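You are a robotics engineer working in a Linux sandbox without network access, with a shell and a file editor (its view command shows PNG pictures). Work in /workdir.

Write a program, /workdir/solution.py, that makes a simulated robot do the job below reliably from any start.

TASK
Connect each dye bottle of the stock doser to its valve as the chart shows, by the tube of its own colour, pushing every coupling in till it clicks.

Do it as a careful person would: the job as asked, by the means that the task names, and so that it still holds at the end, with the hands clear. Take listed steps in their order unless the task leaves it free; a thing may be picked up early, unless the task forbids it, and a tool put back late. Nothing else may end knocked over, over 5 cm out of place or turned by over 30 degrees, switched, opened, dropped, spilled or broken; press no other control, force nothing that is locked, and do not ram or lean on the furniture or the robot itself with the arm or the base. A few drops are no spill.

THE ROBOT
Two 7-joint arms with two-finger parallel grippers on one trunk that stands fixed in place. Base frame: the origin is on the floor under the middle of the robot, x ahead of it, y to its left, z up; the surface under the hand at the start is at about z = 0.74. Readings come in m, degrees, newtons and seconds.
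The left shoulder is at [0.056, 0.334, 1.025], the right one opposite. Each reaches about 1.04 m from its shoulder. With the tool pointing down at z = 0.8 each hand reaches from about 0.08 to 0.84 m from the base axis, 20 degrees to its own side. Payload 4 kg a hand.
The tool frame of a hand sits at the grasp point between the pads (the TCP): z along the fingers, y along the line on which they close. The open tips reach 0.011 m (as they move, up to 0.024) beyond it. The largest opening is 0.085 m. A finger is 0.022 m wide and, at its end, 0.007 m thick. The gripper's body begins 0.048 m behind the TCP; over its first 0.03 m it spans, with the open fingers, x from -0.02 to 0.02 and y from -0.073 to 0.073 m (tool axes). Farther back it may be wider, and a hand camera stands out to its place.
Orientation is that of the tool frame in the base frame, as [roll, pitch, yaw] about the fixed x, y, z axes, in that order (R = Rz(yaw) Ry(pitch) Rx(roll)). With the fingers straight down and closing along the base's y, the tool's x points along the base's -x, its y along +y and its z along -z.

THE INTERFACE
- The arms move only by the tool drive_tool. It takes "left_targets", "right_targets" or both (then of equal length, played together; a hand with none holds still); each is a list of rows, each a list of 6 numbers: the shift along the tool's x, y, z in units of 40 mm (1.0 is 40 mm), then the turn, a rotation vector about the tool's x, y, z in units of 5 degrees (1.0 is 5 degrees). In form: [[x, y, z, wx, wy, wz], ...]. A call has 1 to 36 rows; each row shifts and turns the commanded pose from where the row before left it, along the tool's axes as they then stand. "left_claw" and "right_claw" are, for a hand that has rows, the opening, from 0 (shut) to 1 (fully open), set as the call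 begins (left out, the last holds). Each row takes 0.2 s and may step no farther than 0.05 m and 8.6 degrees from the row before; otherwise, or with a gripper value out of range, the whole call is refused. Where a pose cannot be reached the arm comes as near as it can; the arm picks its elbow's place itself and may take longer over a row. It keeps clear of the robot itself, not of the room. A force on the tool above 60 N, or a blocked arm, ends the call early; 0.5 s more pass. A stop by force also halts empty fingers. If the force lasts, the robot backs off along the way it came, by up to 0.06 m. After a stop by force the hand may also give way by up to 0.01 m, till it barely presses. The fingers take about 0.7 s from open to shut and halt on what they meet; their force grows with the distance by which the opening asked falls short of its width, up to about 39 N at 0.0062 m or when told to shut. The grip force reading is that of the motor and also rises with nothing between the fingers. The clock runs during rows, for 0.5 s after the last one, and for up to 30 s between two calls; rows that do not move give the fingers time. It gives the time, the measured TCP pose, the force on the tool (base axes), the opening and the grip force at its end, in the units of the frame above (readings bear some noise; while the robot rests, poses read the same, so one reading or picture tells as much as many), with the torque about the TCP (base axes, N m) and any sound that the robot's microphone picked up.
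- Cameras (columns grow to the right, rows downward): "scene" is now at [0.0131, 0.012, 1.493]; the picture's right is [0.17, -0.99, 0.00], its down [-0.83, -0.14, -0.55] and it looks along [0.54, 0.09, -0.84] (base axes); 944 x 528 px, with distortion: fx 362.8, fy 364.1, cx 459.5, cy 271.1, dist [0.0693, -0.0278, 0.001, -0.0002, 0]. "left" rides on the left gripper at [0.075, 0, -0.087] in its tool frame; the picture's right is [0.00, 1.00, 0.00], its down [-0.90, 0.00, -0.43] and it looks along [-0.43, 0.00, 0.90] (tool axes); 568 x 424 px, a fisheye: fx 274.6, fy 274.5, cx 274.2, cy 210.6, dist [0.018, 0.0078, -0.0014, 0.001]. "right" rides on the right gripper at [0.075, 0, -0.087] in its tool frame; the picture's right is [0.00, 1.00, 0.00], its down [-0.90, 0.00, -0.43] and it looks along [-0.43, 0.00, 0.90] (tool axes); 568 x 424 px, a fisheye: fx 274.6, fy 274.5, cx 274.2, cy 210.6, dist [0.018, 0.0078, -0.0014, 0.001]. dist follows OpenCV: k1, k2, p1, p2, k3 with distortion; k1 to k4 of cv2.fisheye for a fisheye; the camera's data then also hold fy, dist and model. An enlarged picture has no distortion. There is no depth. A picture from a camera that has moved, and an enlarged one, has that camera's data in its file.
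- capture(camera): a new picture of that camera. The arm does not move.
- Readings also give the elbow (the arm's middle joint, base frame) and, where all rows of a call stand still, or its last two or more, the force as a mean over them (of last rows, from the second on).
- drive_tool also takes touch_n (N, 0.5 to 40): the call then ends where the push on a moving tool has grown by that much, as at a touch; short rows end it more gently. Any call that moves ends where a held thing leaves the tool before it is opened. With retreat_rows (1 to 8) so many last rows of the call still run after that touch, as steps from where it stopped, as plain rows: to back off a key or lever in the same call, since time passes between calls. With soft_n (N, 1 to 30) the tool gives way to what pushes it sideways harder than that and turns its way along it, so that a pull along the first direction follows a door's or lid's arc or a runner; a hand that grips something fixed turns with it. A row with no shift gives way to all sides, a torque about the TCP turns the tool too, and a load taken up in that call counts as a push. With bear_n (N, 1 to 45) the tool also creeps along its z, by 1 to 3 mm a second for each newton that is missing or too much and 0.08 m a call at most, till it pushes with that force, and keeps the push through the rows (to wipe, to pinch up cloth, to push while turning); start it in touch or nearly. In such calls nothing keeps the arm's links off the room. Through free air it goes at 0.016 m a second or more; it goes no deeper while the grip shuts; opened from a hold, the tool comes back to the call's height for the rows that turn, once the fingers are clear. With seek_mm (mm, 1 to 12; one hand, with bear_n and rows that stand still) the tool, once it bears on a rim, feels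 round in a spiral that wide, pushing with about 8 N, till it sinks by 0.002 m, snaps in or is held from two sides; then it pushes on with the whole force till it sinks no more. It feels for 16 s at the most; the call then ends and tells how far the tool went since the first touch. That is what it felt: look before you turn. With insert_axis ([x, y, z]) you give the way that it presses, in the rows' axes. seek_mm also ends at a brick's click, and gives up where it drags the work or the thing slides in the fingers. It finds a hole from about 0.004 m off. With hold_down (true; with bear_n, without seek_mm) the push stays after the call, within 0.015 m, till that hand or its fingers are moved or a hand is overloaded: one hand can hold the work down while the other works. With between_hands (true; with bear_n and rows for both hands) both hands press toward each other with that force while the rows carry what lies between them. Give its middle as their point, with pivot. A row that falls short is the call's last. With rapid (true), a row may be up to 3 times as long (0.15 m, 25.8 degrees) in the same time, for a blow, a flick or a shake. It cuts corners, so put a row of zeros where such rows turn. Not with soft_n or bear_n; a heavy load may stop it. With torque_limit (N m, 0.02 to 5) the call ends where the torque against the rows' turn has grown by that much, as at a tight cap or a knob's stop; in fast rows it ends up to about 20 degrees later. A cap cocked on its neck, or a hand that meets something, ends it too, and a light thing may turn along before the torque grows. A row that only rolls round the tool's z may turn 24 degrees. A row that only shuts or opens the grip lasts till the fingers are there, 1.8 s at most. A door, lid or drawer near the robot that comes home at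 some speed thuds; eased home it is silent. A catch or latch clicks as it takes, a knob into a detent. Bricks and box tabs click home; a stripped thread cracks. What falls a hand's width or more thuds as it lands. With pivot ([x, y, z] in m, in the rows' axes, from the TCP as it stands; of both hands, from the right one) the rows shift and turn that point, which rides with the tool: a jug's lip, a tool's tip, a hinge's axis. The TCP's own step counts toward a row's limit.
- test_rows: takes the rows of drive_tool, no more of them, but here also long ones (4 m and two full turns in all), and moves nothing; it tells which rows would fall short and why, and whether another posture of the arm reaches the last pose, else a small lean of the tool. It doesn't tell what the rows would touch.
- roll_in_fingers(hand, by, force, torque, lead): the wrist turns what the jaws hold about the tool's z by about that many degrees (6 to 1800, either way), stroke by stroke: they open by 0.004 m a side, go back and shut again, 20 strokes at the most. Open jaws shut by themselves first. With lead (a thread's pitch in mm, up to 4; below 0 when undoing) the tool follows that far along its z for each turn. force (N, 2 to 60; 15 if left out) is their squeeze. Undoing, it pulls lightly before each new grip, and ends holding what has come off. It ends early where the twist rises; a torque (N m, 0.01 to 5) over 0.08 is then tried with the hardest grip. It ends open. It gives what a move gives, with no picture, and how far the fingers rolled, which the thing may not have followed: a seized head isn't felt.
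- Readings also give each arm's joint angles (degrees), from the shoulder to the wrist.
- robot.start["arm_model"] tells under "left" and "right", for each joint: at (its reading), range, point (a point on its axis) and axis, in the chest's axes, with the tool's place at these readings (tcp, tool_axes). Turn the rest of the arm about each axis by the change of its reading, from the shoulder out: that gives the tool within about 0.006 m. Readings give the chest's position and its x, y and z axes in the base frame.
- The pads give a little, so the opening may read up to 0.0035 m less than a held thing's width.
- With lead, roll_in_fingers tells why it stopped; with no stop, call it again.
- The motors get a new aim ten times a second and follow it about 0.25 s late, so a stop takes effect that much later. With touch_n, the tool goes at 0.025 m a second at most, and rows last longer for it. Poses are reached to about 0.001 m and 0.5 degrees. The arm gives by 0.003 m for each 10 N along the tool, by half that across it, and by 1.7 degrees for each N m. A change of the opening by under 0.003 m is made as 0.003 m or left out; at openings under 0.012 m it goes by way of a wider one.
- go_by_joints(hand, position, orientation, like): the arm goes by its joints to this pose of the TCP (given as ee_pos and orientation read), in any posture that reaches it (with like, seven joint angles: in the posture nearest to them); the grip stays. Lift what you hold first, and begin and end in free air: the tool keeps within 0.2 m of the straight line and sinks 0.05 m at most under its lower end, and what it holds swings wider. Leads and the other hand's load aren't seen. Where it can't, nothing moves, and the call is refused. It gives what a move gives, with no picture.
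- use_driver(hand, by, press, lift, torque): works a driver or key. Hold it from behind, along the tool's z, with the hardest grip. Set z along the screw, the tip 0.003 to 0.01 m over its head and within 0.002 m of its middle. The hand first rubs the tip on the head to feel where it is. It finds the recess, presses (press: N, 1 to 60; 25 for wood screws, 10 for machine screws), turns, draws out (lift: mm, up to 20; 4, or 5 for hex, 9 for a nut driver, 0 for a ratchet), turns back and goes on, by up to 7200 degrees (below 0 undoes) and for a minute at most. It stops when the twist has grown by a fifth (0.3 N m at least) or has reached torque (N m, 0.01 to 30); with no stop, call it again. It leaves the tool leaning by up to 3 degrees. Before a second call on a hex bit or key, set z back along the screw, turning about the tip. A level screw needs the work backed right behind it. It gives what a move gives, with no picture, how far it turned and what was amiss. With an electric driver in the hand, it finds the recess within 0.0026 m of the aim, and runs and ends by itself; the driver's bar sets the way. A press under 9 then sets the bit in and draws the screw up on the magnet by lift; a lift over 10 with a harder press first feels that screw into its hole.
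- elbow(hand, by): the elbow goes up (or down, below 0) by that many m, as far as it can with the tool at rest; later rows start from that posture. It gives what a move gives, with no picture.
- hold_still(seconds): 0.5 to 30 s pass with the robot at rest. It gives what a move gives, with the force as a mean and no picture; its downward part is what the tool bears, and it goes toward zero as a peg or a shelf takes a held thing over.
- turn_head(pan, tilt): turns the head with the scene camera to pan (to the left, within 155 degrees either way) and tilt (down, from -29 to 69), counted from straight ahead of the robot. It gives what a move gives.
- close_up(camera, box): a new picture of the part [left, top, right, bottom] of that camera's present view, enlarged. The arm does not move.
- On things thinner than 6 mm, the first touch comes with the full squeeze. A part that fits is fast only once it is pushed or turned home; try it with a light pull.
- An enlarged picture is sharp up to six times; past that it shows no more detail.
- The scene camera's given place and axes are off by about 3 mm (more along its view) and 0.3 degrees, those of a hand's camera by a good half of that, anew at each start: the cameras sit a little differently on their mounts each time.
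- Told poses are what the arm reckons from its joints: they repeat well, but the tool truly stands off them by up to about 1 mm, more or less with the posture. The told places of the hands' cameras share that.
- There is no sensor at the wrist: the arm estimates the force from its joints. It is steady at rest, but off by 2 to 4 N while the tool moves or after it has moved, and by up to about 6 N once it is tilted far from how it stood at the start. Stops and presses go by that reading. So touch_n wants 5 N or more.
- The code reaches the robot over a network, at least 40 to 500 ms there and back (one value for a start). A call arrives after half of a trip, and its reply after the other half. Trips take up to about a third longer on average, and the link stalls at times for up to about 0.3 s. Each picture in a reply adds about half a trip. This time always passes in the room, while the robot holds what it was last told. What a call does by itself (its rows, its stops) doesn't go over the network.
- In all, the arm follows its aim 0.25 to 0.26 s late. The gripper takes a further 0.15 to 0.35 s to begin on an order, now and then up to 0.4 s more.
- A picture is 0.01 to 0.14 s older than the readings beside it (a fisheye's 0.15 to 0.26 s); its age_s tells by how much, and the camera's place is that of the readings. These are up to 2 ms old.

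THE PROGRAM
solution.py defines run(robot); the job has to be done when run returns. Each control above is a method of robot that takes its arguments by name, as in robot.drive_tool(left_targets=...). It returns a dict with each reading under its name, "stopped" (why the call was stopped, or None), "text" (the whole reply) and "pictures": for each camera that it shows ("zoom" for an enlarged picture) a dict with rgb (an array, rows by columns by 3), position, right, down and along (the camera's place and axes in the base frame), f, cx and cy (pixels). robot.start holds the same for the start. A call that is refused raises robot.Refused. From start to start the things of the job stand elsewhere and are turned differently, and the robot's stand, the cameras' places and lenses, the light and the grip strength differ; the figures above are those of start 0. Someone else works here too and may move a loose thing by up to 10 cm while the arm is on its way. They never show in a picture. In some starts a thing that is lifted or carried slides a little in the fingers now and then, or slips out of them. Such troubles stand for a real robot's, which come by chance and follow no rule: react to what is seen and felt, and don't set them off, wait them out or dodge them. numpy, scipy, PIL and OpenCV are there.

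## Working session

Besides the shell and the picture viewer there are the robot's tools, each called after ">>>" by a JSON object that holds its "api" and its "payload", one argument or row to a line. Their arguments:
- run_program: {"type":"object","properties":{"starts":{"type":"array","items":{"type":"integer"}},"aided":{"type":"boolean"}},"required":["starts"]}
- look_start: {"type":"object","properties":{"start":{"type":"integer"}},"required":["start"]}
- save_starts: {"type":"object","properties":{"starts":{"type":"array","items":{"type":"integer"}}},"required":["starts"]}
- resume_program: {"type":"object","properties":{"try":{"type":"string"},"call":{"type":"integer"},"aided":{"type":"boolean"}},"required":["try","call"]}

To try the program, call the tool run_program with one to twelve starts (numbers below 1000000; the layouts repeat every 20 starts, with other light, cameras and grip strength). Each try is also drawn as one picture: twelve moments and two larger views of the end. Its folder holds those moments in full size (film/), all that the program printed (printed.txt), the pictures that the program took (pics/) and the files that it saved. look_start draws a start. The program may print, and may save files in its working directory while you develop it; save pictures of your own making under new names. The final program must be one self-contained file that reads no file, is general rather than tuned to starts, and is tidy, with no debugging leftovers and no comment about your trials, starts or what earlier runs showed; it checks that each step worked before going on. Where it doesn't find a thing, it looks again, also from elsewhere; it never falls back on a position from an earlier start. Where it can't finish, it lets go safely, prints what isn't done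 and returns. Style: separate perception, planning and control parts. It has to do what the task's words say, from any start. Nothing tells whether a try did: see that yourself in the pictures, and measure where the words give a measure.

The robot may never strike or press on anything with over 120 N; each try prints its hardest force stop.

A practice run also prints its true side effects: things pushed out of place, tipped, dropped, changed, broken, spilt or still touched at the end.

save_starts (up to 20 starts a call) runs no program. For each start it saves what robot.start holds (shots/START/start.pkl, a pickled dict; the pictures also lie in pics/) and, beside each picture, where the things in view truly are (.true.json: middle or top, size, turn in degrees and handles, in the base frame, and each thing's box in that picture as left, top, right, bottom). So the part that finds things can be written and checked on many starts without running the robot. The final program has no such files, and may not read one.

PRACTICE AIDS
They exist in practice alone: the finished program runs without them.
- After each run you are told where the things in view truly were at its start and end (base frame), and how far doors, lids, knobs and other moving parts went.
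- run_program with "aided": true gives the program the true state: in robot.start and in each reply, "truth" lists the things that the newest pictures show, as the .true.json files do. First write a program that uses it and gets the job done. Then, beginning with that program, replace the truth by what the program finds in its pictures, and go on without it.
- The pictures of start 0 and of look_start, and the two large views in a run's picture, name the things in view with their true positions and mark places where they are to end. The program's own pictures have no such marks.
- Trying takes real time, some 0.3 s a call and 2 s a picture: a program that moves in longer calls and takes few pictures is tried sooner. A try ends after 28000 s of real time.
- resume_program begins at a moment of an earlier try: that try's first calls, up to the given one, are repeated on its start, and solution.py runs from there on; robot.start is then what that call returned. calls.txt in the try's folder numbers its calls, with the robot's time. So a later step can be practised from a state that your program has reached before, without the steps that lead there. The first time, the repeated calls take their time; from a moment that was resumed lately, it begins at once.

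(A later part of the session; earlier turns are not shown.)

View /workdir/view/t.png

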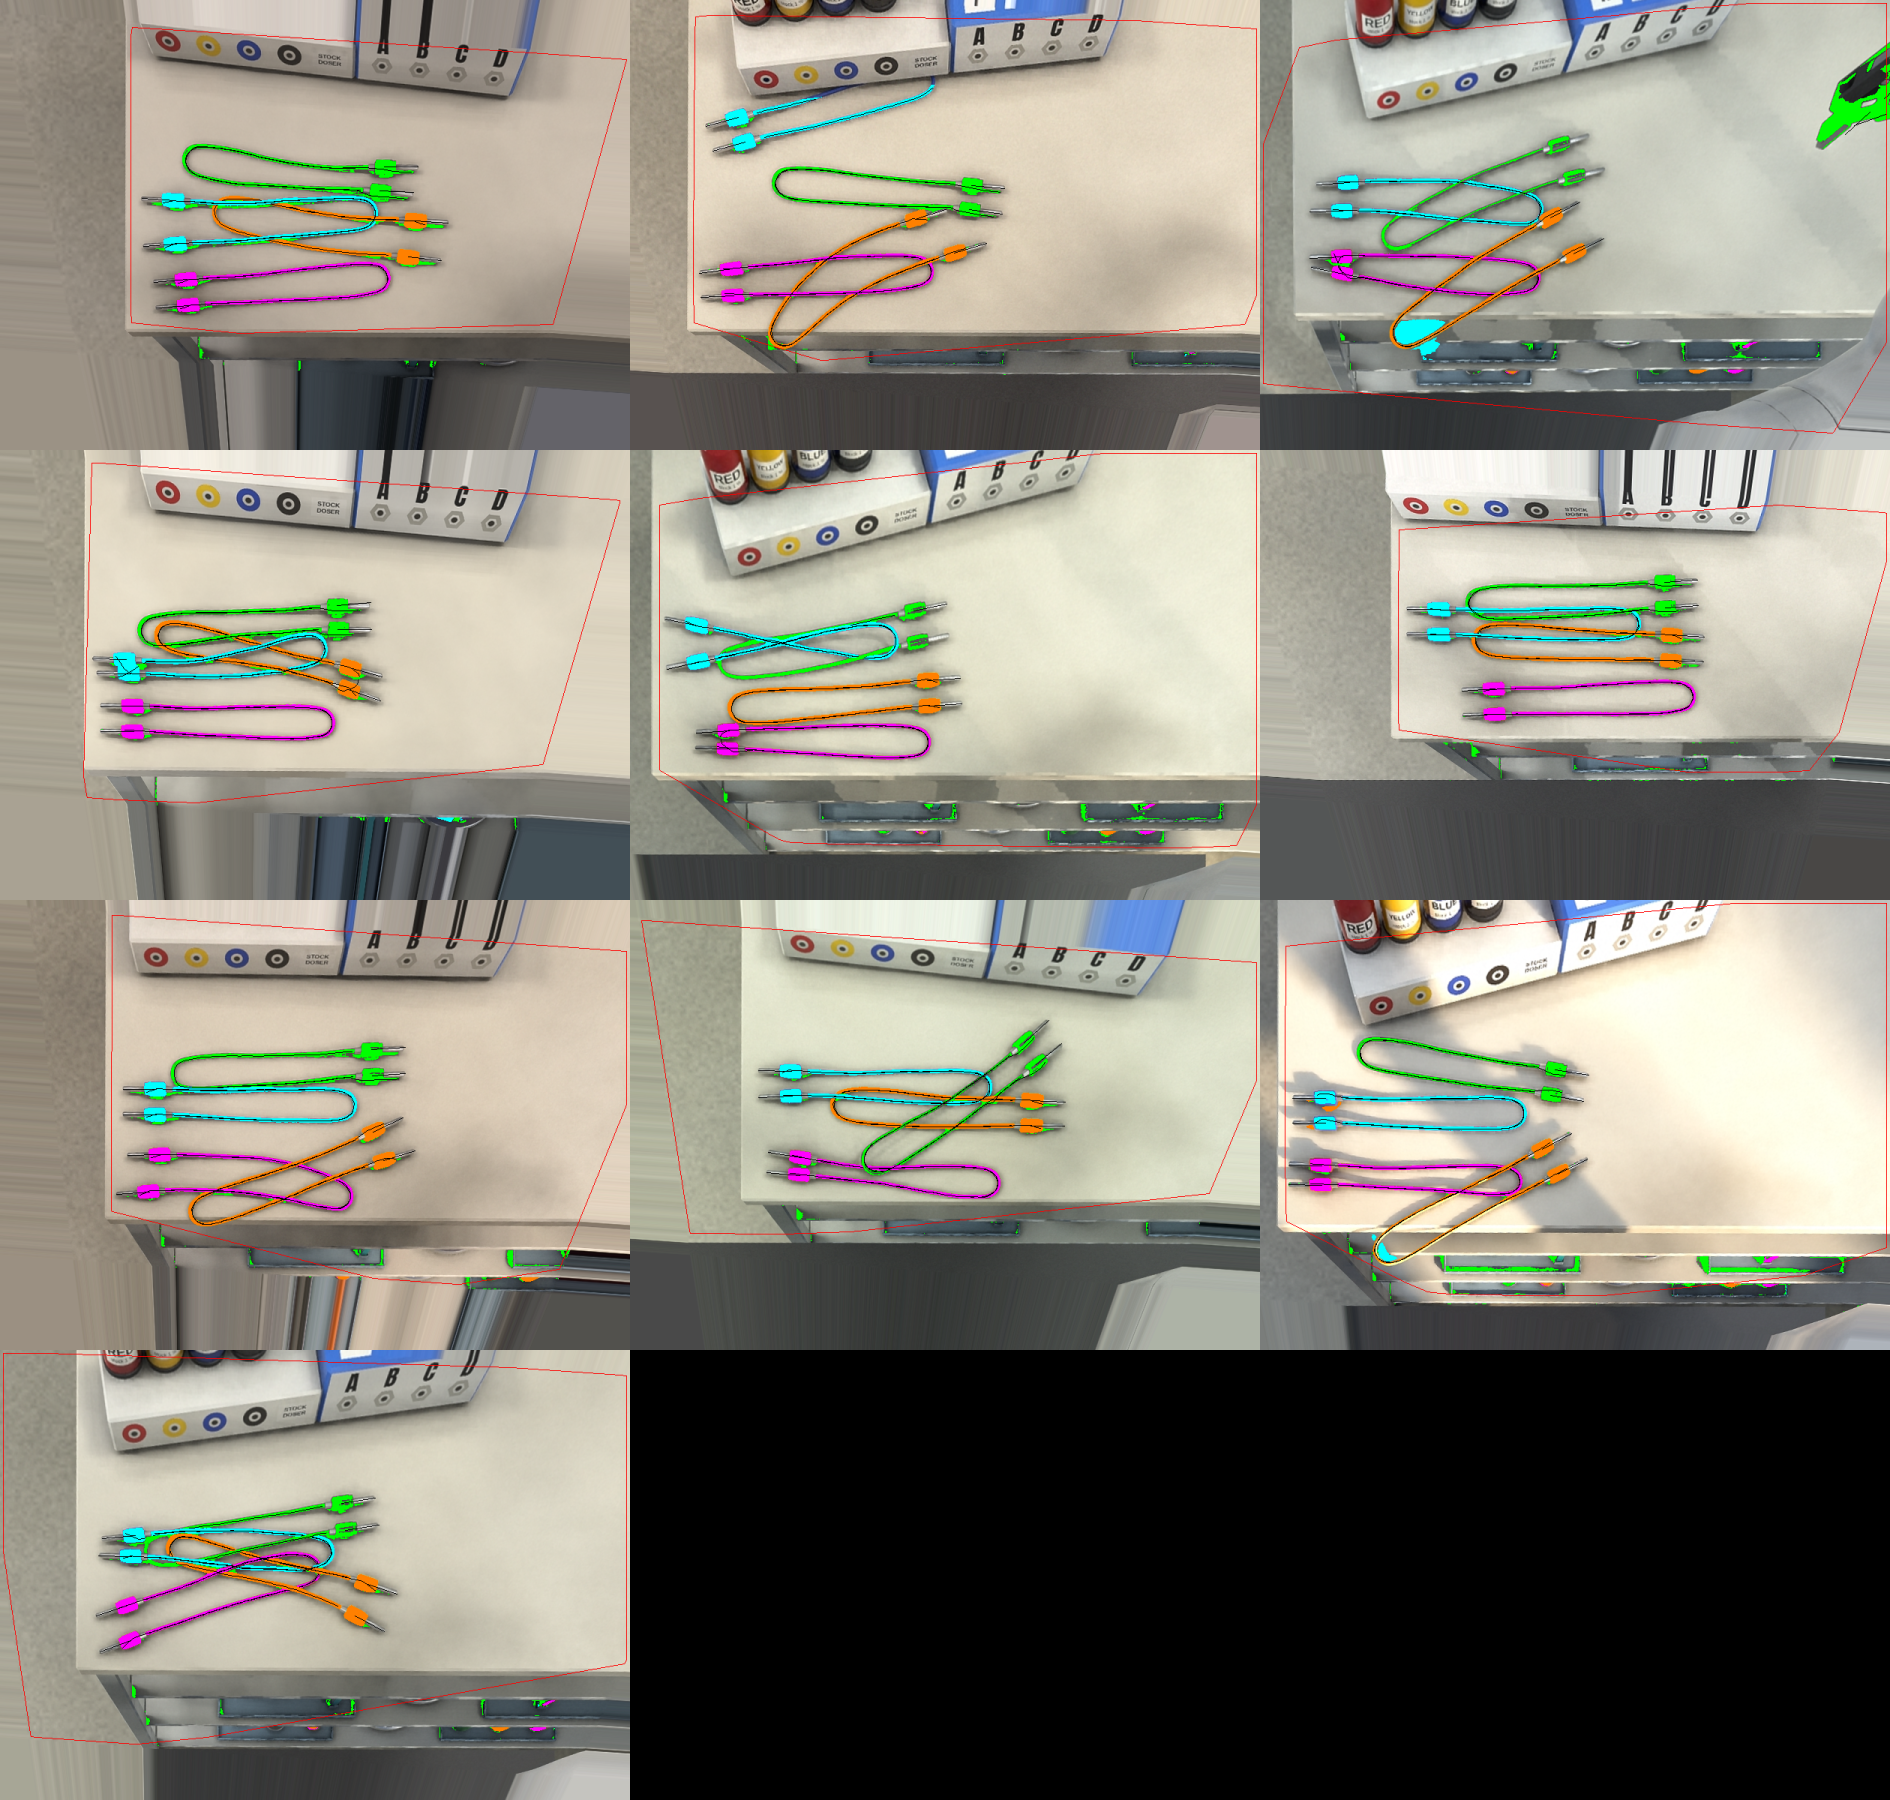

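```bash
cd /workdir && ls -la . src dev && cat src/a_head.py src/b_see.py
```

```text
.:
total 44
drwxr-xr-x  9 agent agent 4096 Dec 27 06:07 .
drwxr-xr-x 22 root  root  4096 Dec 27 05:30 ..
drwxr-xr-x  2 agent agent 4096 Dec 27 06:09 dev
drwxr-xr-x  2 agent agent 4096 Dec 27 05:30 pics
drwxr-xr-x 23 agent agent 4096 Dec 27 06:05 runs
drwxr-xr-x 22 agent agent 4096 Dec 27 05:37 shots
-rw-r--r--  1 agent agent 4613 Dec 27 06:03 solution.py
drwxr-xr-x  2 agent agent 4096 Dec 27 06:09 src
drwxr-xr-x  3 agent agent 4096 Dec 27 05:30 start0
drwxr-xr-x  2 agent agent 4096 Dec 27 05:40 view

dev:
total 64
drwxr-xr-x 2 agent agent  4096 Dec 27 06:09 .
drwxr-xr-x 9 agent agent  4096 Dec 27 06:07 ..
-rw-r--r-- 1 agent agent  2817 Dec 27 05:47 base.py
-rw-r--r-- 1 agent agent   624 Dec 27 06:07 ld.py
-rw-r--r-- 1 agent agent 24034 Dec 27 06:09 lib_all.py
-rw-r--r-- 1 agent agent  1380 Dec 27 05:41 meas.py
-rw-r--r-- 1 agent agent   662 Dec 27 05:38 montage.py
-rw-r--r-- 1 agent agent  1644 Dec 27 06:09 t_coup.py
-rw-r--r-- 1 agent agent   957 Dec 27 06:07 t_doser.py
-rw-r--r-- 1 agent agent   599 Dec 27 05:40 tile.py
-rw-r--r-- 1 agent agent  2067 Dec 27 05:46 tri.py

src:
total 36
drwxr-xr-x 2 agent agent  4096 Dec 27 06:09 .
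drwxr-xr-x 9 agent agent  4096 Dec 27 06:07 ..
-rw-r--r-- 1 agent agent  2415 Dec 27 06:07 a_head.py
-rw-r--r-- 1 agent agent 13958 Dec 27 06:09 b_see.py
-rw-r--r-- 1 agent agent  7661 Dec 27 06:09 c_see.py
"""Connect each dye bottle of the stock doser to its valve, as the chart shows.

Perception finds the doser, the chart, the couplings and the tubes in the pictures.
Planning picks grasps, places and paths.  Control moves the arms and checks each step.
Lengths are in metres, angles in degrees.
"""
from dataclasses import dataclass, replace

import cv2
import numpy as np
from scipy import ndimage
from scipy.optimize import least_squares
from scipy.spatial.transform import Rotation

UP = np.array([0.0, 0.0, 1.0])
TABLE_Z = 0.74
HANDS = ("left", "right")
COLOURS = ("red", "yellow", "blue", "black")

# The doser, in its own frame: to the left along its face, out from its face, up from the table.
BOTTLE_SLOTS = (0.210, 0.158, 0.106, 0.054)
VALVE_SLOTS = (-0.0655, -0.1135, -0.1615, -0.2095)
SLOTS = BOTTLE_SLOTS + VALVE_SLOTS
SOCKET_HEIGHT = 0.033
DOSER_BOXES = (
    ((-0.030, -0.120, 0.0), (0.240, 0.0, 0.068)),
    ((0.025, -0.115, 0.0), (0.240, -0.050, 0.146)),
    ((-0.240, -0.120, 0.0), (-0.028, 0.0, 0.092)),
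    ((-0.230, -0.105, 0.0), (-0.045, -0.050, 0.116)),
    ((-0.300, -0.400, 0.0), (0.300, -0.130, 0.290)),
)

# A coupling, measured along its axis from the middle of its body toward the pin.
BODY_RADIUS = 0.0085
PIN_RADIUS = 0.003
FERRULE_END = -0.0215
BODY_REAR = -0.0135
BODY_FRONT = 0.0165
PIN_TIP = 0.0445
TUBE_RADIUS = 0.0025
TUBE_LENGTH = 0.52


def unit(heading):
    """The level unit vector of a heading."""
    angle = np.radians(heading)
    return np.stack([np.cos(angle), np.sin(angle), np.zeros_like(angle)], -1)


def wrap(angle):
    return (angle + 180.0) % 360.0 - 180.0


def heading_of(vector):
    return float(np.degrees(np.arctan2(vector[1], vector[0])))


def grid(*axes):
    """All combinations of the given values, one in each row."""
    return np.stack(np.meshgrid(*axes, indexing="ij"), -1).reshape(-1, len(axes))


def span(low, high, step):
    return np.linspace(low, high, int(round((high - low) / step)) + 1)


def climb(score, start, steps, rounds=4):
    """Maximise a vectorised score on ever finer grids round the best point so far."""
    best, steps = np.array(start, float), np.array(steps, float)
    offsets = grid(*[np.arange(-2.0, 3.0)] * len(best))
    for _ in range(rounds):
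        trials = best + offsets * steps
        values = score(trials)
        best, steps = trials[np.argmax(values)], steps / 2
    return best, float(values.max())


# ----------------------------------------------------------------------------------------------
# Perception
# ----------------------------------------------------------------------------------------------

def sample(image, pixels):
    """Bilinear values of an image at an array of (column, row) pixels."""
    flat = np.asarray(pixels, np.float32).reshape(-1, 2)
    count, width = len(flat), 1024
    padded = np.zeros((-(-count // width) * width, 2), np.float32)
    padded[:count] = flat
    values = cv2.remap(image, padded.reshape(-1, width, 2), None, cv2.INTER_LINEAR,
                       borderMode=cv2.BORDER_REPLICATE)
    return values.reshape((-1,) + image.shape[2:])[:count].reshape(
        np.shape(pixels)[:-1] + image.shape[2:])


class Picture:
    """A picture with its camera's model; `shift` corrects the camera's told place."""

    def __init__(self, data, shift=0.0):
        self.rgb = np.asarray(data["rgb"], np.float32)
        self.size = np.array(self.rgb.shape[1::-1])
        self.position = np.array(data["position"], float) + shift
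        self.axes = np.stack([data["right"], data["down"], data["along"]], 1).astype(float)
        self.focal = np.array([data["f"], data.get("fy", data["f"])], float)
        self.centre = np.array([data["cx"], data["cy"]], float)
        self.model = data.get("model")
        self.dist = data.get("dist")

    def project(self, points):
        local = (np.asarray(points) - self.position) @ self.axes
        if self.model == "fisheye":
            radius = np.maximum(np.linalg.norm(local[..., :2], axis=-1, keepdims=True), 1e-9)
            angle = np.arctan2(radius, local[..., 2:])
            bent = angle * (1 + sum(k * angle ** (2 * i + 2) for i, k in enumerate(self.dist)))
            return local[..., :2] / radius * bent * self.focal + self.centre
        flat = local[..., :2] / np.maximum(local[..., 2:], 1e-6)
        if self.dist is not None:
            k1, k2, p1, p2, k3 = self.dist
            x, y = flat[..., 0], flat[..., 1]
            true_r2 = x * x + y * y
            r2 = np.minimum(true_r2, 2.5)
            gain = 1 + k1 * r2 + k2 * r2 ** 2 + k3 * r2 ** 3
            flat = np.stack([x * gain + 2 * p1 * x * y + p2 * (true_r2 + 2 * x * x),
                             y * gain + 2 * p2 * x * y + p1 * (true_r2 + 2 * y * y)], -1)
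        return flat * self.focal + self.centre

    def contains(self, pixels, margin=1):
        return np.all((pixels >= margin) & (pixels <= self.size - 1 - margin), -1)

    def colours(self, points):
        return sample(self.rgb, self.project(points))

    def box(self, points):
        """The part of this picture that shows the points, as close_up takes it."""
        pixels = self.project(points).reshape(-1, 2)
        low = np.clip(pixels.min(0), 0, self.size - 40)
        high = np.clip(pixels.max(0), low + 40, self.size)
        return [int(value) for value in (*low, *high)]


def dye_maps(ratio):
    """How far each pixel has each dye's colour (0 to 1), from its colour over the local white."""
    red, green, blue = np.moveaxis(ratio, -1, 0)
    top = np.maximum(ratio.max(-1), 0.25)
    chroma = (ratio.max(-1) - ratio.min(-1)) / top

    def ramp(value, low, high):
        return np.clip((value - low) / (high - low), 0, 1).astype(np.float32)

    return {"red": ramp((red - np.maximum(green, blue)) / top, 0.22, 0.50),
            "yellow": ramp((np.minimum(red, green) - blue) / top, 0.15, 0.40),
            "blue": ramp((blue - np.maximum(red, green)) / top, 0.15, 0.40),
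            "black": ramp(ratio.max(-1), 0.52, 0.32) * ramp(chroma, 0.45, 0.30)}


def dye_of(colour, white):
    """The dye that a patch shows against a white nearby, or None."""
    shares = dye_maps(np.reshape(colour / np.maximum(white, 1), (1, 3)))
    name = max(shares, key=lambda key: shares[key][0])
    return name if shares[name][0] > 0.15 else None


def local_white(rgb, reach):
    """The background's colour, with everything darker and narrower than `reach` pixels gone."""
    shrink = max(1, reach // 10)
    small = cv2.resize(rgb, None, fx=1 / shrink, fy=1 / shrink, interpolation=cv2.INTER_AREA)
    kernel = cv2.getStructuringElement(cv2.MORPH_ELLIPSE, (reach // shrink | 1,) * 2)
    closed = cv2.blur(cv2.morphologyEx(small, cv2.MORPH_CLOSE, kernel), (3, 3))
    return np.maximum(cv2.resize(closed, rgb.shape[1::-1]), 20)


@dataclass(frozen=True)
class Doser:
    """The middle of the foot of the doser's face, and the heading that leads into its sockets."""
    x: float
    y: float
    heading: float

    @property
    def axes(self):
        return np.stack([unit(self.heading + 90), -unit(self.heading), UP])

    def world(self, local):
        return np.asarray(local) @ self.axes + (self.x, self.y, TABLE_Z)

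    def local(self, world):
        return (np.asarray(world) - (self.x, self.y, TABLE_Z)) @ self.axes.T

    def socket(self, slot):
        return self.world((slot, 0.0, SOCKET_HEIGHT))


def face_ring(slot, radius, count=8):
    turn = np.linspace(0, 2 * np.pi, count, endpoint=False)
    return np.stack([slot + radius * np.cos(turn), 0 * turn,
                     SOCKET_HEIGHT + radius * np.sin(turn)], 1)


def guess_dosers(picture):
    """Likely doser poses, best first, from its row of rings and its blue valve block."""
    ratio = picture.rgb / local_white(picture.rgb, int(picture.focal[0] * 0.05))
    ink = np.clip(1 - ratio.min(-1), 0, 0.7)
    red, _, blue = np.moveaxis(picture.rgb, -1, 0)
    block = np.clip((blue - red) / (blue + 20) / 0.5, 0, 1)
    rings = np.concatenate([face_ring(slot, 0.0115) for slot in BOTTLE_SLOTS])
    bare = grid(np.array(BOTTLE_SLOTS) - 0.026, [0.0], SOCKET_HEIGHT + np.array([-0.01, 0, 0.01]))
    bare = np.concatenate([bare, grid(BOTTLE_SLOTS, [-0.012], [0.066])])
    top = grid(np.array(VALVE_SLOTS[:3]) - 0.024, [-0.015, -0.035, -0.06], [0.09])
    plate = grid(np.array(VALVE_SLOTS[:3]) - 0.024, [0.0], [0.02, 0.045, 0.07])

    def score(poses):
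        origin = np.c_[poses[:, :2], np.full(len(poses), TABLE_Z)][:, None]
        left, out = unit(poses[:, 2] + 90)[:, None], -unit(poses[:, 2])[:, None]

        def values(image, local):
            points = origin + local[:, :1] * left + local[:, 1:2] * out + local[:, 2:] * UP
            return sample(image, picture.project(points))

        each = values(ink, rings).reshape(len(poses), len(BOTTLE_SLOTS), -1).mean(2)
        return (0.5 * (each.mean(1) + each.min(1)) - values(ink, bare).mean(1)
                + 0.3 * (values(block, top).mean(1) - values(block, plate).mean(1)))

    across = span(-0.7, 0.7, 0.004)
    places = grid(span(0.25, 1.0, 0.004), across, [TABLE_Z + SOCKET_HEIGHT])
    redness = sample(ratio[..., 0] - ratio[..., 1], picture.project(places))
    redness = cv2.GaussianBlur(redness.reshape(-1, len(across)), (0, 0), 2.5)
    peaks = np.flatnonzero((redness == ndimage.maximum_filter(redness, 7)) & (redness > 0.04))
    found = []
    for peak in peaks[np.argsort(-redness.ravel()[peaks])][:25]:
        trials = grid(BOTTLE_SLOTS, span(-60, 60, 1.5))
        poses = np.c_[places[peak, :2] - trials[:, :1] * unit(trials[:, 1] + 90)[:, :2],
                      trials[:, 1]]
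        pose, value = climb(score, poses[np.argmax(score(poses))], (0.003, 0.003, 1.0), 3)
        found.append((value, Doser(*pose)))
    return [doser for value, doser in sorted(found, key=lambda item: -item[0]) if value > 0.25]


def find_hole(picture, doser, slot, reach):
    """The pixel of a socket's open hole within `reach` of where it should be, or None."""
    step, half = 0.0004, 0.0064
    if not picture.contains(picture.project(doser.socket(slot)), 6):
        return None
    offsets = span(-reach - half, reach + half, step)
    local = grid(slot + offsets, [0.0], SOCKET_HEIGHT + offsets)
    patch = picture.colours(doser.world(local)).mean(-1).reshape(len(offsets), -1)
    ring = span(-half, half, step)
    radius = np.hypot(*np.meshgrid(ring, ring))
    model = np.clip((radius - 0.003) / 0.0018, 0, 1).astype(np.float32)
    match = cv2.matchTemplate(patch, model, cv2.TM_CCOEFF_NORMED,
                              mask=(radius <= half).astype(np.float32))
    match = np.nan_to_num(match, nan=0.0, posinf=0.0, neginf=0.0)
    row, column = np.unravel_index(np.argmax(match), match.shape)
    window = patch[row:row + len(ring), column:column + len(ring)]
    rim = np.median(window[(radius > 0.005) & (radius <= half)])
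    if match[row, column] < 0.78 or window[radius < 0.002].mean() > 0.75 * rim:
        return None
    middle = len(ring) // 2
    return picture.project(doser.world((slot + offsets[row + middle], 0.0,
                                        SOCKET_HEIGHT + offsets[column + middle])))


def fit_doser(pictures, guess, slots, reach):
    """The doser's pose from the open holes that the pictures show, and how many agree with it."""
    seen = [(picture, slot, find_hole(picture, guess, slot, reach))
            for picture in pictures for slot in slots]
    seen = [item for item in seen if item[2] is not None]
    if not seen:
        return guess, 0

    def misses(pose):
        doser = Doser(*pose)
        return np.array([(picture.project(doser.socket(slot)) - pixel) / picture.focal
                         * np.linalg.norm(doser.socket(slot) - picture.position)
                         for picture, slot, pixel in seen])

    def residuals(pose):
        return np.r_[misses(pose).ravel() / 0.0007, (pose[2] - guess.heading) / 3.0]

    pose = least_squares(residuals, (guess.x, guess.y, guess.heading), loss="soft_l1",
                         x_scale=(0.001, 0.001, 0.3)).x
    return Doser(*pose), int((np.linalg.norm(misses(pose), axis=1) < 0.002).sum())


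def read_letter(mask):
    """A, B, C or D from the holes in an upright letter's mask, or None."""
    labels, count = ndimage.label(mask, np.ones((3, 3)))
    if not count:
        return None
    sizes = np.bincount(labels.ravel())[1:]
    letter = labels == 1 + np.argmax(sizes)
    letter = letter[ndimage.find_objects(letter.astype(int))[0]]
    holes, _ = ndimage.label(ndimage.binary_fill_holes(letter) & ~letter)
    holes = [box for index, box in enumerate(ndimage.find_objects(holes), 1)
             if (holes == index).sum() > 0.004 * letter.size]
    height, width = letter.shape
    if len(holes) == 2:
        return "B"
    if len(holes) == 1:
        foot = letter[int(0.88 * height):, int(0.42 * width):int(0.58 * width)]
        return "D" if foot.mean() > 0.5 else "A"
    mouth = letter[int(0.45 * height):int(0.55 * height), width // 2:]
    return "C" if not holes and mouth.size and mouth.mean() < 0.3 else None


def read_sockets(picture, doser):
    """The slots of the bottles by their ring's colour and of the valves by their letter."""
    slots = {}
    for slot in BOTTLE_SLOTS:
        ring = picture.colours(doser.world(face_ring(slot, 0.0115, 16)))
        face = picture.colours(doser.world(face_ring(slot, 0.019, 16)))
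        slots[dye_of(np.median(ring, 0), np.median(face, 0))] = slot
    across, down = span(0.016, -0.016, -0.0004), span(0.083, 0.046, -0.0004)
    for slot in VALVE_SLOTS:
        local = grid(down, [0.0], slot + across)[:, ::-1]
        patch = picture.colours(doser.world(local)).mean(-1).reshape(len(down), -1)
        slots[read_letter(patch < np.percentile(patch, [3, 70]).mean())] = slot
    slots.pop(None, None)
    return slots


def read_chart(picture, doser):
    """The valve's letter for each dye, from the blue tiles and the coloured links above them."""
    across, down = span(0.36, -0.36, -0.0008), span(0.36, 0.02, -0.0008)
    points = doser.world(grid(down, [-0.24], across)[:, ::-1])
    sheet = picture.colours(points).reshape(len(down), -1, 3)
    white = local_white(sheet, 90)
    ratio = sheet / white
    labels, _ = ndimage.label(ndimage.binary_opening(ratio[..., 2] - ratio[..., 0] > 0.18,
                                                     np.ones((3, 3))))
    plan = {}
    for index, (rows, columns) in enumerate(ndimage.find_objects(labels), 1):
        tile = split_tile(labels[rows, columns] == index)
        if tile is None:
            continue
        corners = tile + (columns.start, rows.start)
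        square = np.float32([(0, 0), (80, 0), (80, 80), (0, 80)]) + (0, 110)
        flat = cv2.warpPerspective(sheet, cv2.getPerspectiveTransform(np.float32(corners),
                                                                      np.float32(square)), (80, 190))
        face = flat[116:184, 6:74, 0]
        letter = read_letter(face > np.percentile(face, [20, 95]).mean())
        paper = np.median(flat[40:100, np.r_[2:14, 66:78]].reshape(-1, 3), 0)
        link = flat[50:100, 28:52]
        link = link[np.arange(len(link)), link.min(-1).argmin(1)]
        dye = dye_of(np.median(link, 0), paper)
        if letter and dye:
            plan.setdefault(dye, set()).add(letter)
    return {dye: letters.pop() for dye, letters in plan.items() if len(letters) == 1}


def split_tile(mask):
    """The corners (clockwise from top left) of the lettered tile at the foot of a blob, or None."""
    if min(mask.shape) < 30:
        return None
    filled = ndimage.binary_fill_holes(mask)
    solid = cv2.morphologyEx(np.pad(filled, 14).astype(np.uint8), cv2.MORPH_OPEN,
                             np.ones((27, 27), np.uint8))[14:-14, 14:-14]
    labels, count = ndimage.label(solid)
    if not count:
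        return None
    lowest = labels == 1 + np.argmax([box[0].stop for box in ndimage.find_objects(labels)])
    if not 0.1 < (lowest & ~mask).sum() / lowest.sum() < 0.6:
        return None
    points = np.argwhere(lowest)[:, ::-1].astype(float)
    corners = np.array([points[np.argmax(points @ way)]
                        for way in ((-1, -1), (1, -1), (1, 1), (-1, 1))])
    sides = np.linalg.norm(corners - np.roll(corners, 1, 0), axis=1)
    return corners if sides.max() < min(1.7 * sides.min(), 130) else None
```

```bash
cd /workdir && cat src/c_see.py dev/base.py dev/ld.py dev/t_coup.py dev/tile.py
```

```text
@dataclass(frozen=True)
class Coupling:
    """A loose coupling: the middle of its body and the heading of its pin."""
    colour: str
    centre: np.ndarray
    heading: float
    score: float = 1.0

    def at(self, along, aside=0.0):
        return (self.centre + np.multiply.outer(along, unit(self.heading))
                + np.multiply.outer(aside, unit(self.heading + 90)))


class TableView:
    """A picture redrawn as seen from straight above, in the plane of the lying couplings' axes."""

    def __init__(self, picture, doser, middle, half, step, last_row=np.inf):
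        self.step, self.origin = step, np.asarray(middle[:2]) - half
        xs, ys = (np.arange(0, 2 * extent, step) for extent in np.broadcast_to(half, 2))
        self.points = (grid(xs, ys, [TABLE_Z + BODY_RADIUS]) + (*self.origin, 0)).reshape(
            len(xs), len(ys), 3)
        pixels = picture.project(self.points)
        self.rgb = sample(picture.rgb, pixels)
        self.white = local_white(self.rgb, int(0.044 / step))
        self.ratio = self.rgb / self.white
        self.valid = (picture.contains(pixels) & (pixels[..., 1] < last_row)
                      & ~self._behind_doser(picture, doser))
        lit = self.white.max(-1) > 0.3 * np.median(self.white.max(-1)[self.valid])
        self.dyes = {colour: share * (self.valid & lit)
                     for colour, share in dye_maps(self.ratio).items()}

    def _behind_doser(self, picture, doser):
        hidden = np.zeros(self.rgb.shape[:2], np.uint8)
        for low, high in DOSER_BOXES:
            corners = doser.world(grid(*zip(low, high)))
            corners[:, 2] = np.minimum(corners[:, 2], picture.position[2] - 0.02)
            rays = corners - picture.position
            shadow = picture.position + rays * (self.points[0, 0, 2] - picture.position[2]) / rays[:, 2:]
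            outline = np.r_[self.cells(shadow), self.cells(corners)]
            cv2.fillConvexPoly(hidden, cv2.convexHull(np.int32(outline)), 1)
        return cv2.dilate(hidden, np.ones((int(0.012 / self.step),) * 2, np.uint8)) > 0

    def cells(self, points):
        return ((np.asarray(points)[..., :2] - self.origin) / self.step)[..., ::-1]

    def read(self, image, points):
        return sample(np.asarray(image, np.float32), self.cells(points))

    def strands(self, colours=COLOURS):
        """The mask of the tubes and bodies of these colours."""
        return sum(self.dyes[colour] for colour in colours) > 0.5

    def coupling_score(self, colour):
        """A function that tells how well poses (x, y, heading) fit a coupling of this colour."""
        dye = self.dyes[colour]
        tint = np.clip(sum(self.dyes.values()), 0, 1)
        grey = cv2.GaussianBlur(self.ratio.mean(-1), (0, 0), 0.0005 / self.step)
        slopes = [cv2.Sobel(grey, cv2.CV_32F, *way) / (8000 * self.step)
                  for way in ((0, 1), (1, 0))]
        body = grid(span(-0.011, 0.014, 0.005), span(-0.0075, 0.0075, 0.00375))
        flanks = grid(span(-0.009, 0.009, 0.006), [-0.011, -0.0097, 0.0097, 0.011])
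        ends = np.r_[grid([0.0195, 0.021], [-0.006, 0.0, 0.006]),
                     grid([-0.0165, -0.018], [-0.007, 0.007]), [(-0.0185, 0.0)] * 2]
        pin = grid(span(0.023, 0.043, 0.004), [0.0])
        pin_sides = grid(span(0.023, 0.041, 0.003), [-0.003, -0.001, 0.001, 0.003])
        tube = grid(span(-0.037, -0.025, 0.004), [-0.001, 0.001])

        def score(poses):
            ahead, left = unit(poses[:, 2])[:, None, :2], unit(poses[:, 2] + 90)[:, None, :2]

            def values(image, model):
                return self.read(image, poses[:, None, :2] + model[:, :1] * ahead
                                 + model[:, 1:] * left)

            sideways = sum(values(slope, pin_sides) * left[..., axis]
                           for axis, slope in enumerate(slopes))
            streaks = np.abs(np.median(sideways.reshape(len(poses), -1, 4), 1)).mean(1)
            return (values(dye, body).mean(1) - 0.45 * values(dye, flanks).mean(1)
                    - 0.45 * values(dye, ends).mean(1) + 0.3 * values(dye, tube).mean(1)
                    - 0.2 * values(tint, pin).mean(1) + 0.25 * np.minimum(streaks / 0.08, 1))

        return score

    def couplings(self, colour, within=None):
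        """The couplings of a colour that lie in view (and in the mask `within`), best first."""
        filled = cv2.GaussianBlur(self.dyes[colour], (0, 0), 0.004 / self.step)
        stride = max(1, round(0.002 / self.step))
        seeds = filled > 0.6 if within is None else (filled > 0.6) & within
        seeds = self.points[::stride, ::stride][seeds[::stride, ::stride]][:1500, :2]
        if not len(seeds):
            return []
        score = self.coupling_score(colour)
        turns = np.arange(-180.0, 180.0, 10.0)
        poses = np.c_[np.repeat(seeds, len(turns), 0), np.tile(turns, len(seeds))]
        values = score(poses)
        found = []
        while len(found) < 2 and values.max() > 0.6:
            first = poses[np.argmax(values)]
            pose, value = climb(score, first, (0.001, 0.001, 3.0), 3)
            offset = poses[:, :2] - pose[:2]
            values[(np.abs(offset @ unit(pose[2])[:2]) < 0.024)
                   & (np.abs(offset @ unit(pose[2] + 90)[:2]) < 0.013)] = 0
            values[(poses == first).all(1)] = 0
            if value > 0.8:
                found.append(Coupling(colour, np.r_[pose[:2], TABLE_Z + BODY_RADIUS],
                                      wrap(pose[2]), value))
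        return found

    def trace(self, colour, start, heading, length):
        """Points 5 mm apart along a tube, from `start` on, and the tube's heading at each."""
        dye = cv2.GaussianBlur(self.dyes[colour], (0, 0), 0.0012 / self.step)
        others = self.strands([other for other in COLOURS if other != colour])
        bends, strides = grid(span(-36, 36, 3), span(-24, 24, 12)).T, span(0.004, 0.02, 0.004)
        point, path, unseen = np.array(start, float), [], 0
        while len(path) * 0.005 < length and unseen < 5:
            ways = heading + bends[0][:, None] + bends[1][:, None] * (strides - 0.004) / 0.016
            probes = point + np.cumsum(0.004 * unit(ways), 1)
            fit = (self.read(dye, probes) + 0.3 * self.read(others, probes)).mean(1)
            best = np.argmax(fit - 0.003 * np.abs(bends[0]) - 0.002 * np.abs(bends[1]))
            heading += bends[0][best]
            point = point + 0.005 * unit(heading)
            unseen = 0 if self.read(dye, point) > 0.3 else unseen + 1
            path.append((*point, heading))
        return np.array(path[:len(path) - unseen]).reshape(-1, 4)

    def table_mask(self, doser):
        """The table's top: the smooth, bright ground that joins on to the doser's face."""
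        level = np.log(cv2.GaussianBlur(self.white.mean(-1), (0, 0), 0.002 / self.step))
        slope = np.hypot(*np.gradient(level)) / self.step
        front = doser.world(grid(span(-0.2, 0.2, 0.01), span(0.04, 0.12, 0.01), [0.0]))
        bright = level > np.percentile(self.read(level, front), 20) - 0.3
        labels, _ = ndimage.label(ndimage.binary_erosion((slope < 14) & bright & self.valid,
                                                         iterations=int(0.004 / self.step)))
        columns, rows = np.clip(self.cells(front).astype(int), 0, np.array(labels.shape[::-1]) - 1).T
        joined = np.isin(labels, labels[rows, columns]) & (labels > 0)
        outline = np.r_[np.argwhere(joined)[:, ::-1], np.int32(self.cells(front))]
        mask = np.zeros(labels.shape, np.uint8)
        cv2.fillConvexPoly(mask, cv2.convexHull(np.int32(outline)), 1)
        return mask > 0


import numpy as np, cv2, pickle, time
from scipy.spatial.transform import Rotation as Rot, Slerp

def pose(r, hand):
    return np.array(r[hand+'_ee_pos'],float), Rot.from_euler('xyz', r[hand+'_orientation'], degrees=True).as_matrix()

def rows_between(p0,R0,p1,R1,step=0.04,turn=7.0):
    rv=Rot.from_matrix(R0.T@R1).as_rotvec()
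    n=max(1,int(np.ceil(max(np.linalg.norm(p1-p0)/step, np.degrees(np.linalg.norm(rv))/turn))))
    rows=[]
    for i in range(n):
        R=R0@Rot.from_rotvec(rv*i/n).as_matrix()
        rows.append(list(R.T@(p1-p0)/n/0.04)+list(np.degrees(rv/n)/5))
    return [[float(v) for v in r] for r in rows]

def toolR(yaw,lean=0.0):
    """fingers down, camera side (tool x) toward -heading; lean>0 tips the fingers toward heading"""
    base=np.array([[-1,0,0],[0,1,0],[0,0,-1.]])
    return Rot.from_euler('z',yaw,degrees=True).as_matrix()@Rot.from_euler('y',-lean,degrees=True).as_matrix()@base

class Bot:
    def __init__(s,robot):
        s.r=robot; s.last=robot.start; s.n=0
    def pose(s,h): return pose(s.last,h)
    def move(s,h,p,R=None,claw=None,step=0.04,turn=7.0,**kw):
        p0,R0=s.pose(h)
        if R is None: R=R0
        rows=rows_between(p0,R0,np.array(p,float),R,step,turn)
        for i in range(0,len(rows),36):
            a={h+'_targets':rows[i:i+36]}
            if claw is not None: a[h+'_claw']=claw
            s.last=s.r.drive_tool(**a,**kw)
            if s.last['stopped']: print('stopped',s.last['stopped']); break
        return s.last
    def grip(s,h,claw,n=1):
        s.last=s.r.drive_tool(**{h+'_targets':[[0]*6]*n,h+'_claw':claw})
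        return s.last
    def save(s,name,o):
        pickle.dump(o,open(name+'.pkl','wb'))
def project(c,P):
    P=np.atleast_2d(np.array(P,float))-c['position']
    q=np.stack([P@c['right'],P@c['down'],P@c['along']],1)
    K=np.array([[c['f'],0,c['cx']],[0,c.get('fy',c['f']),c['cy']],[0,0,1]])
    d=np.array(c.get('dist',[0]*5),float)
    if c.get('model')=='fisheye':
        return cv2.fisheye.projectPoints(q[None],np.zeros(3),np.zeros(3),K,d)[0][0]
    return cv2.projectPoints(q,np.zeros(3),np.zeros(3),K,d)[0][:,0]
def zoom_at(robot,cam,P,half):
    u,v=project(cam,P)[0]
    return [max(0,int(u-half)),max(0,int(v-half)),min(568,int(u+half)),min(424,int(v+half))]
CAMI=dict(f=274.6,fy=274.5,cx=274.2,cy=210.6,dist=[0.018,0.0078,-0.0014,0.001],model='fisheye')
def handcam(p,R):
    c=dict(CAMI); c['position']=p+R@[0.075,0,-0.087]; c['right']=R@[0,1,0]; c['down']=R@[-0.903,0,-0.43]; c['along']=R@[-0.43,0,0.903]; return c
def brief(r,h,tag=''):
    ex=[l for l in r['text'].split('\n') if not l.startswith(('left','right','chest','head','time'))]
    print(tag,r['time_s'],r[h+'_ee_pos'],r[h+'_orientation'],'F',r[h+'_contact_force'],'M',r[h+'_moment'],'w',r[h+'_width'],r[h+'_grip_force'],r['stopped'],ex)
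import glob, pickle, time, numpy as np, cv2, json, os
def lib(upto='z'):
    src=''.join(open(f).read() for f in sorted(glob.glob('/workdir/src/*.py')))
    open('/workdir/dev/lib_all.py','w').write(src)
    import importlib, lib_all; return importlib.reload(lib_all)
def survey(s): return pickle.load(open(f'/workdir/runs/010_start{s}/survey.pkl','rb'))
def truth(s): return json.load(open(f'/workdir/shots/{s}/pics/000_scene.true.json'))['things']
def loadpic(f):
    c={k:(np.array(v) if isinstance(v,list) else v) for k,v in json.load(open(f[:-4]+'.json')).items()}
    c['rgb']=cv2.imread(f)[:,:,::-1].copy(); return c
from ld import *; L=lib(); ims=[]
for s in range(10):
    o=survey(s); t=time.time()
    g=L.guess_dosers(L.Picture(o['scene'])); g2=L.guess_dosers(L.Picture(o['wide']))
    D=[x for x in truth(s) if x['name']=='stock doser'][0]; hd=D['yaw']+90; F=np.array(D['centre'][:2])-0.06*L.unit(hd)[:2]
    d,n=L.fit_doser([L.Picture(o['chart'])],g[0],L.SLOTS,0.012); d2,n2=L.fit_doser([L.Picture(o['chart'])],g2[0],L.SLOTS,0.012)
    p=L.Picture(o['table'],np.r_[F-[d.x,d.y],0]); d=L.Doser(*F,d.heading); t=time.time()
    V=L.TableView(p,d,d.world((0,0.2,0)),np.array([0.3,0.42]),0.001)
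    tm=V.table_mask(d); im=V.rgb.copy(); out=[]
    for c,col in zip(L.COLOURS,[(255,0,255),(255,128,0),(0,255,255),(0,255,0)]):
        im[V.dyes[c]>0.5]=col
        T=[x['centre'] for x in truth(s) if x['name']==c+' coupling']
        for k in V.couplings(c,L.ndimage.binary_dilation(tm,iterations=25)):
            e=min((k.at(0.0115)[:2]-t_[:2] for t_ in T),key=np.linalg.norm)
            out.append(f'{c[:3]} {k.score:.2f} {np.linalg.norm(e)*1000:.0f}')
            cv2.line(im,tuple(V.cells(k.at(0.0)).astype(int)),tuple(V.cells(k.at(0.0445)).astype(int)),(0,0,0),1)
            tr=V.trace(c,k.at(-0.0215),k.heading+180,0.6)
            cv2.polylines(im,[V.cells(tr).astype(np.int32)],False,(0,0,0),1); out[-1]+=f' L{len(tr)*5}'
    cv2.drawContours(im,cv2.findContours(tm.astype(np.uint8),0,1)[0],-1,(255,0,0),1)
    print(s,n,n2,out,round(time.time()-t,1)); ims.append(cv2.resize(im[::-1,::-1,::-1],None,fx=0.75,fy=0.75,interpolation=cv2.INTER_AREA))
ims+=[ims[0]*0]*2
cv2.imwrite('../view/t.png',np.vstack([np.hstack(ims[3*i:3*i+3]) for i in range(4)]))
import sys, cv2, numpy as np
out=sys.argv[1]; cols=int(sys.argv[2]); W=int(sys.argv[3])
ims=[cv2.imread(f) for f in sys.argv[4:]]
ims=[cv2.resize(i,(W,int(i.shape[0]*W/i.shape[1])),interpolation=cv2.INTER_AREA if i.shape[1]>W else cv2.INTER_CUBIC) for i in ims]
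for i,f in zip(ims,sys.argv[4:]): cv2.putText(i,f.split('/')[-1][:-4],(4,14),0,0.5,(255,0,255),1)
rows=[]
for k in range(0,len(ims),cols):
    r=ims[k:k+cols]; H=max(i.shape[0] for i in r)
    c=np.zeros((H,W*cols,3),np.uint8)
    for j,i in enumerate(r): c[:i.shape[0],j*W:(j+1)*W]=i
    rows.append(c)
cv2.imwrite(out,np.vstack(rows))
```

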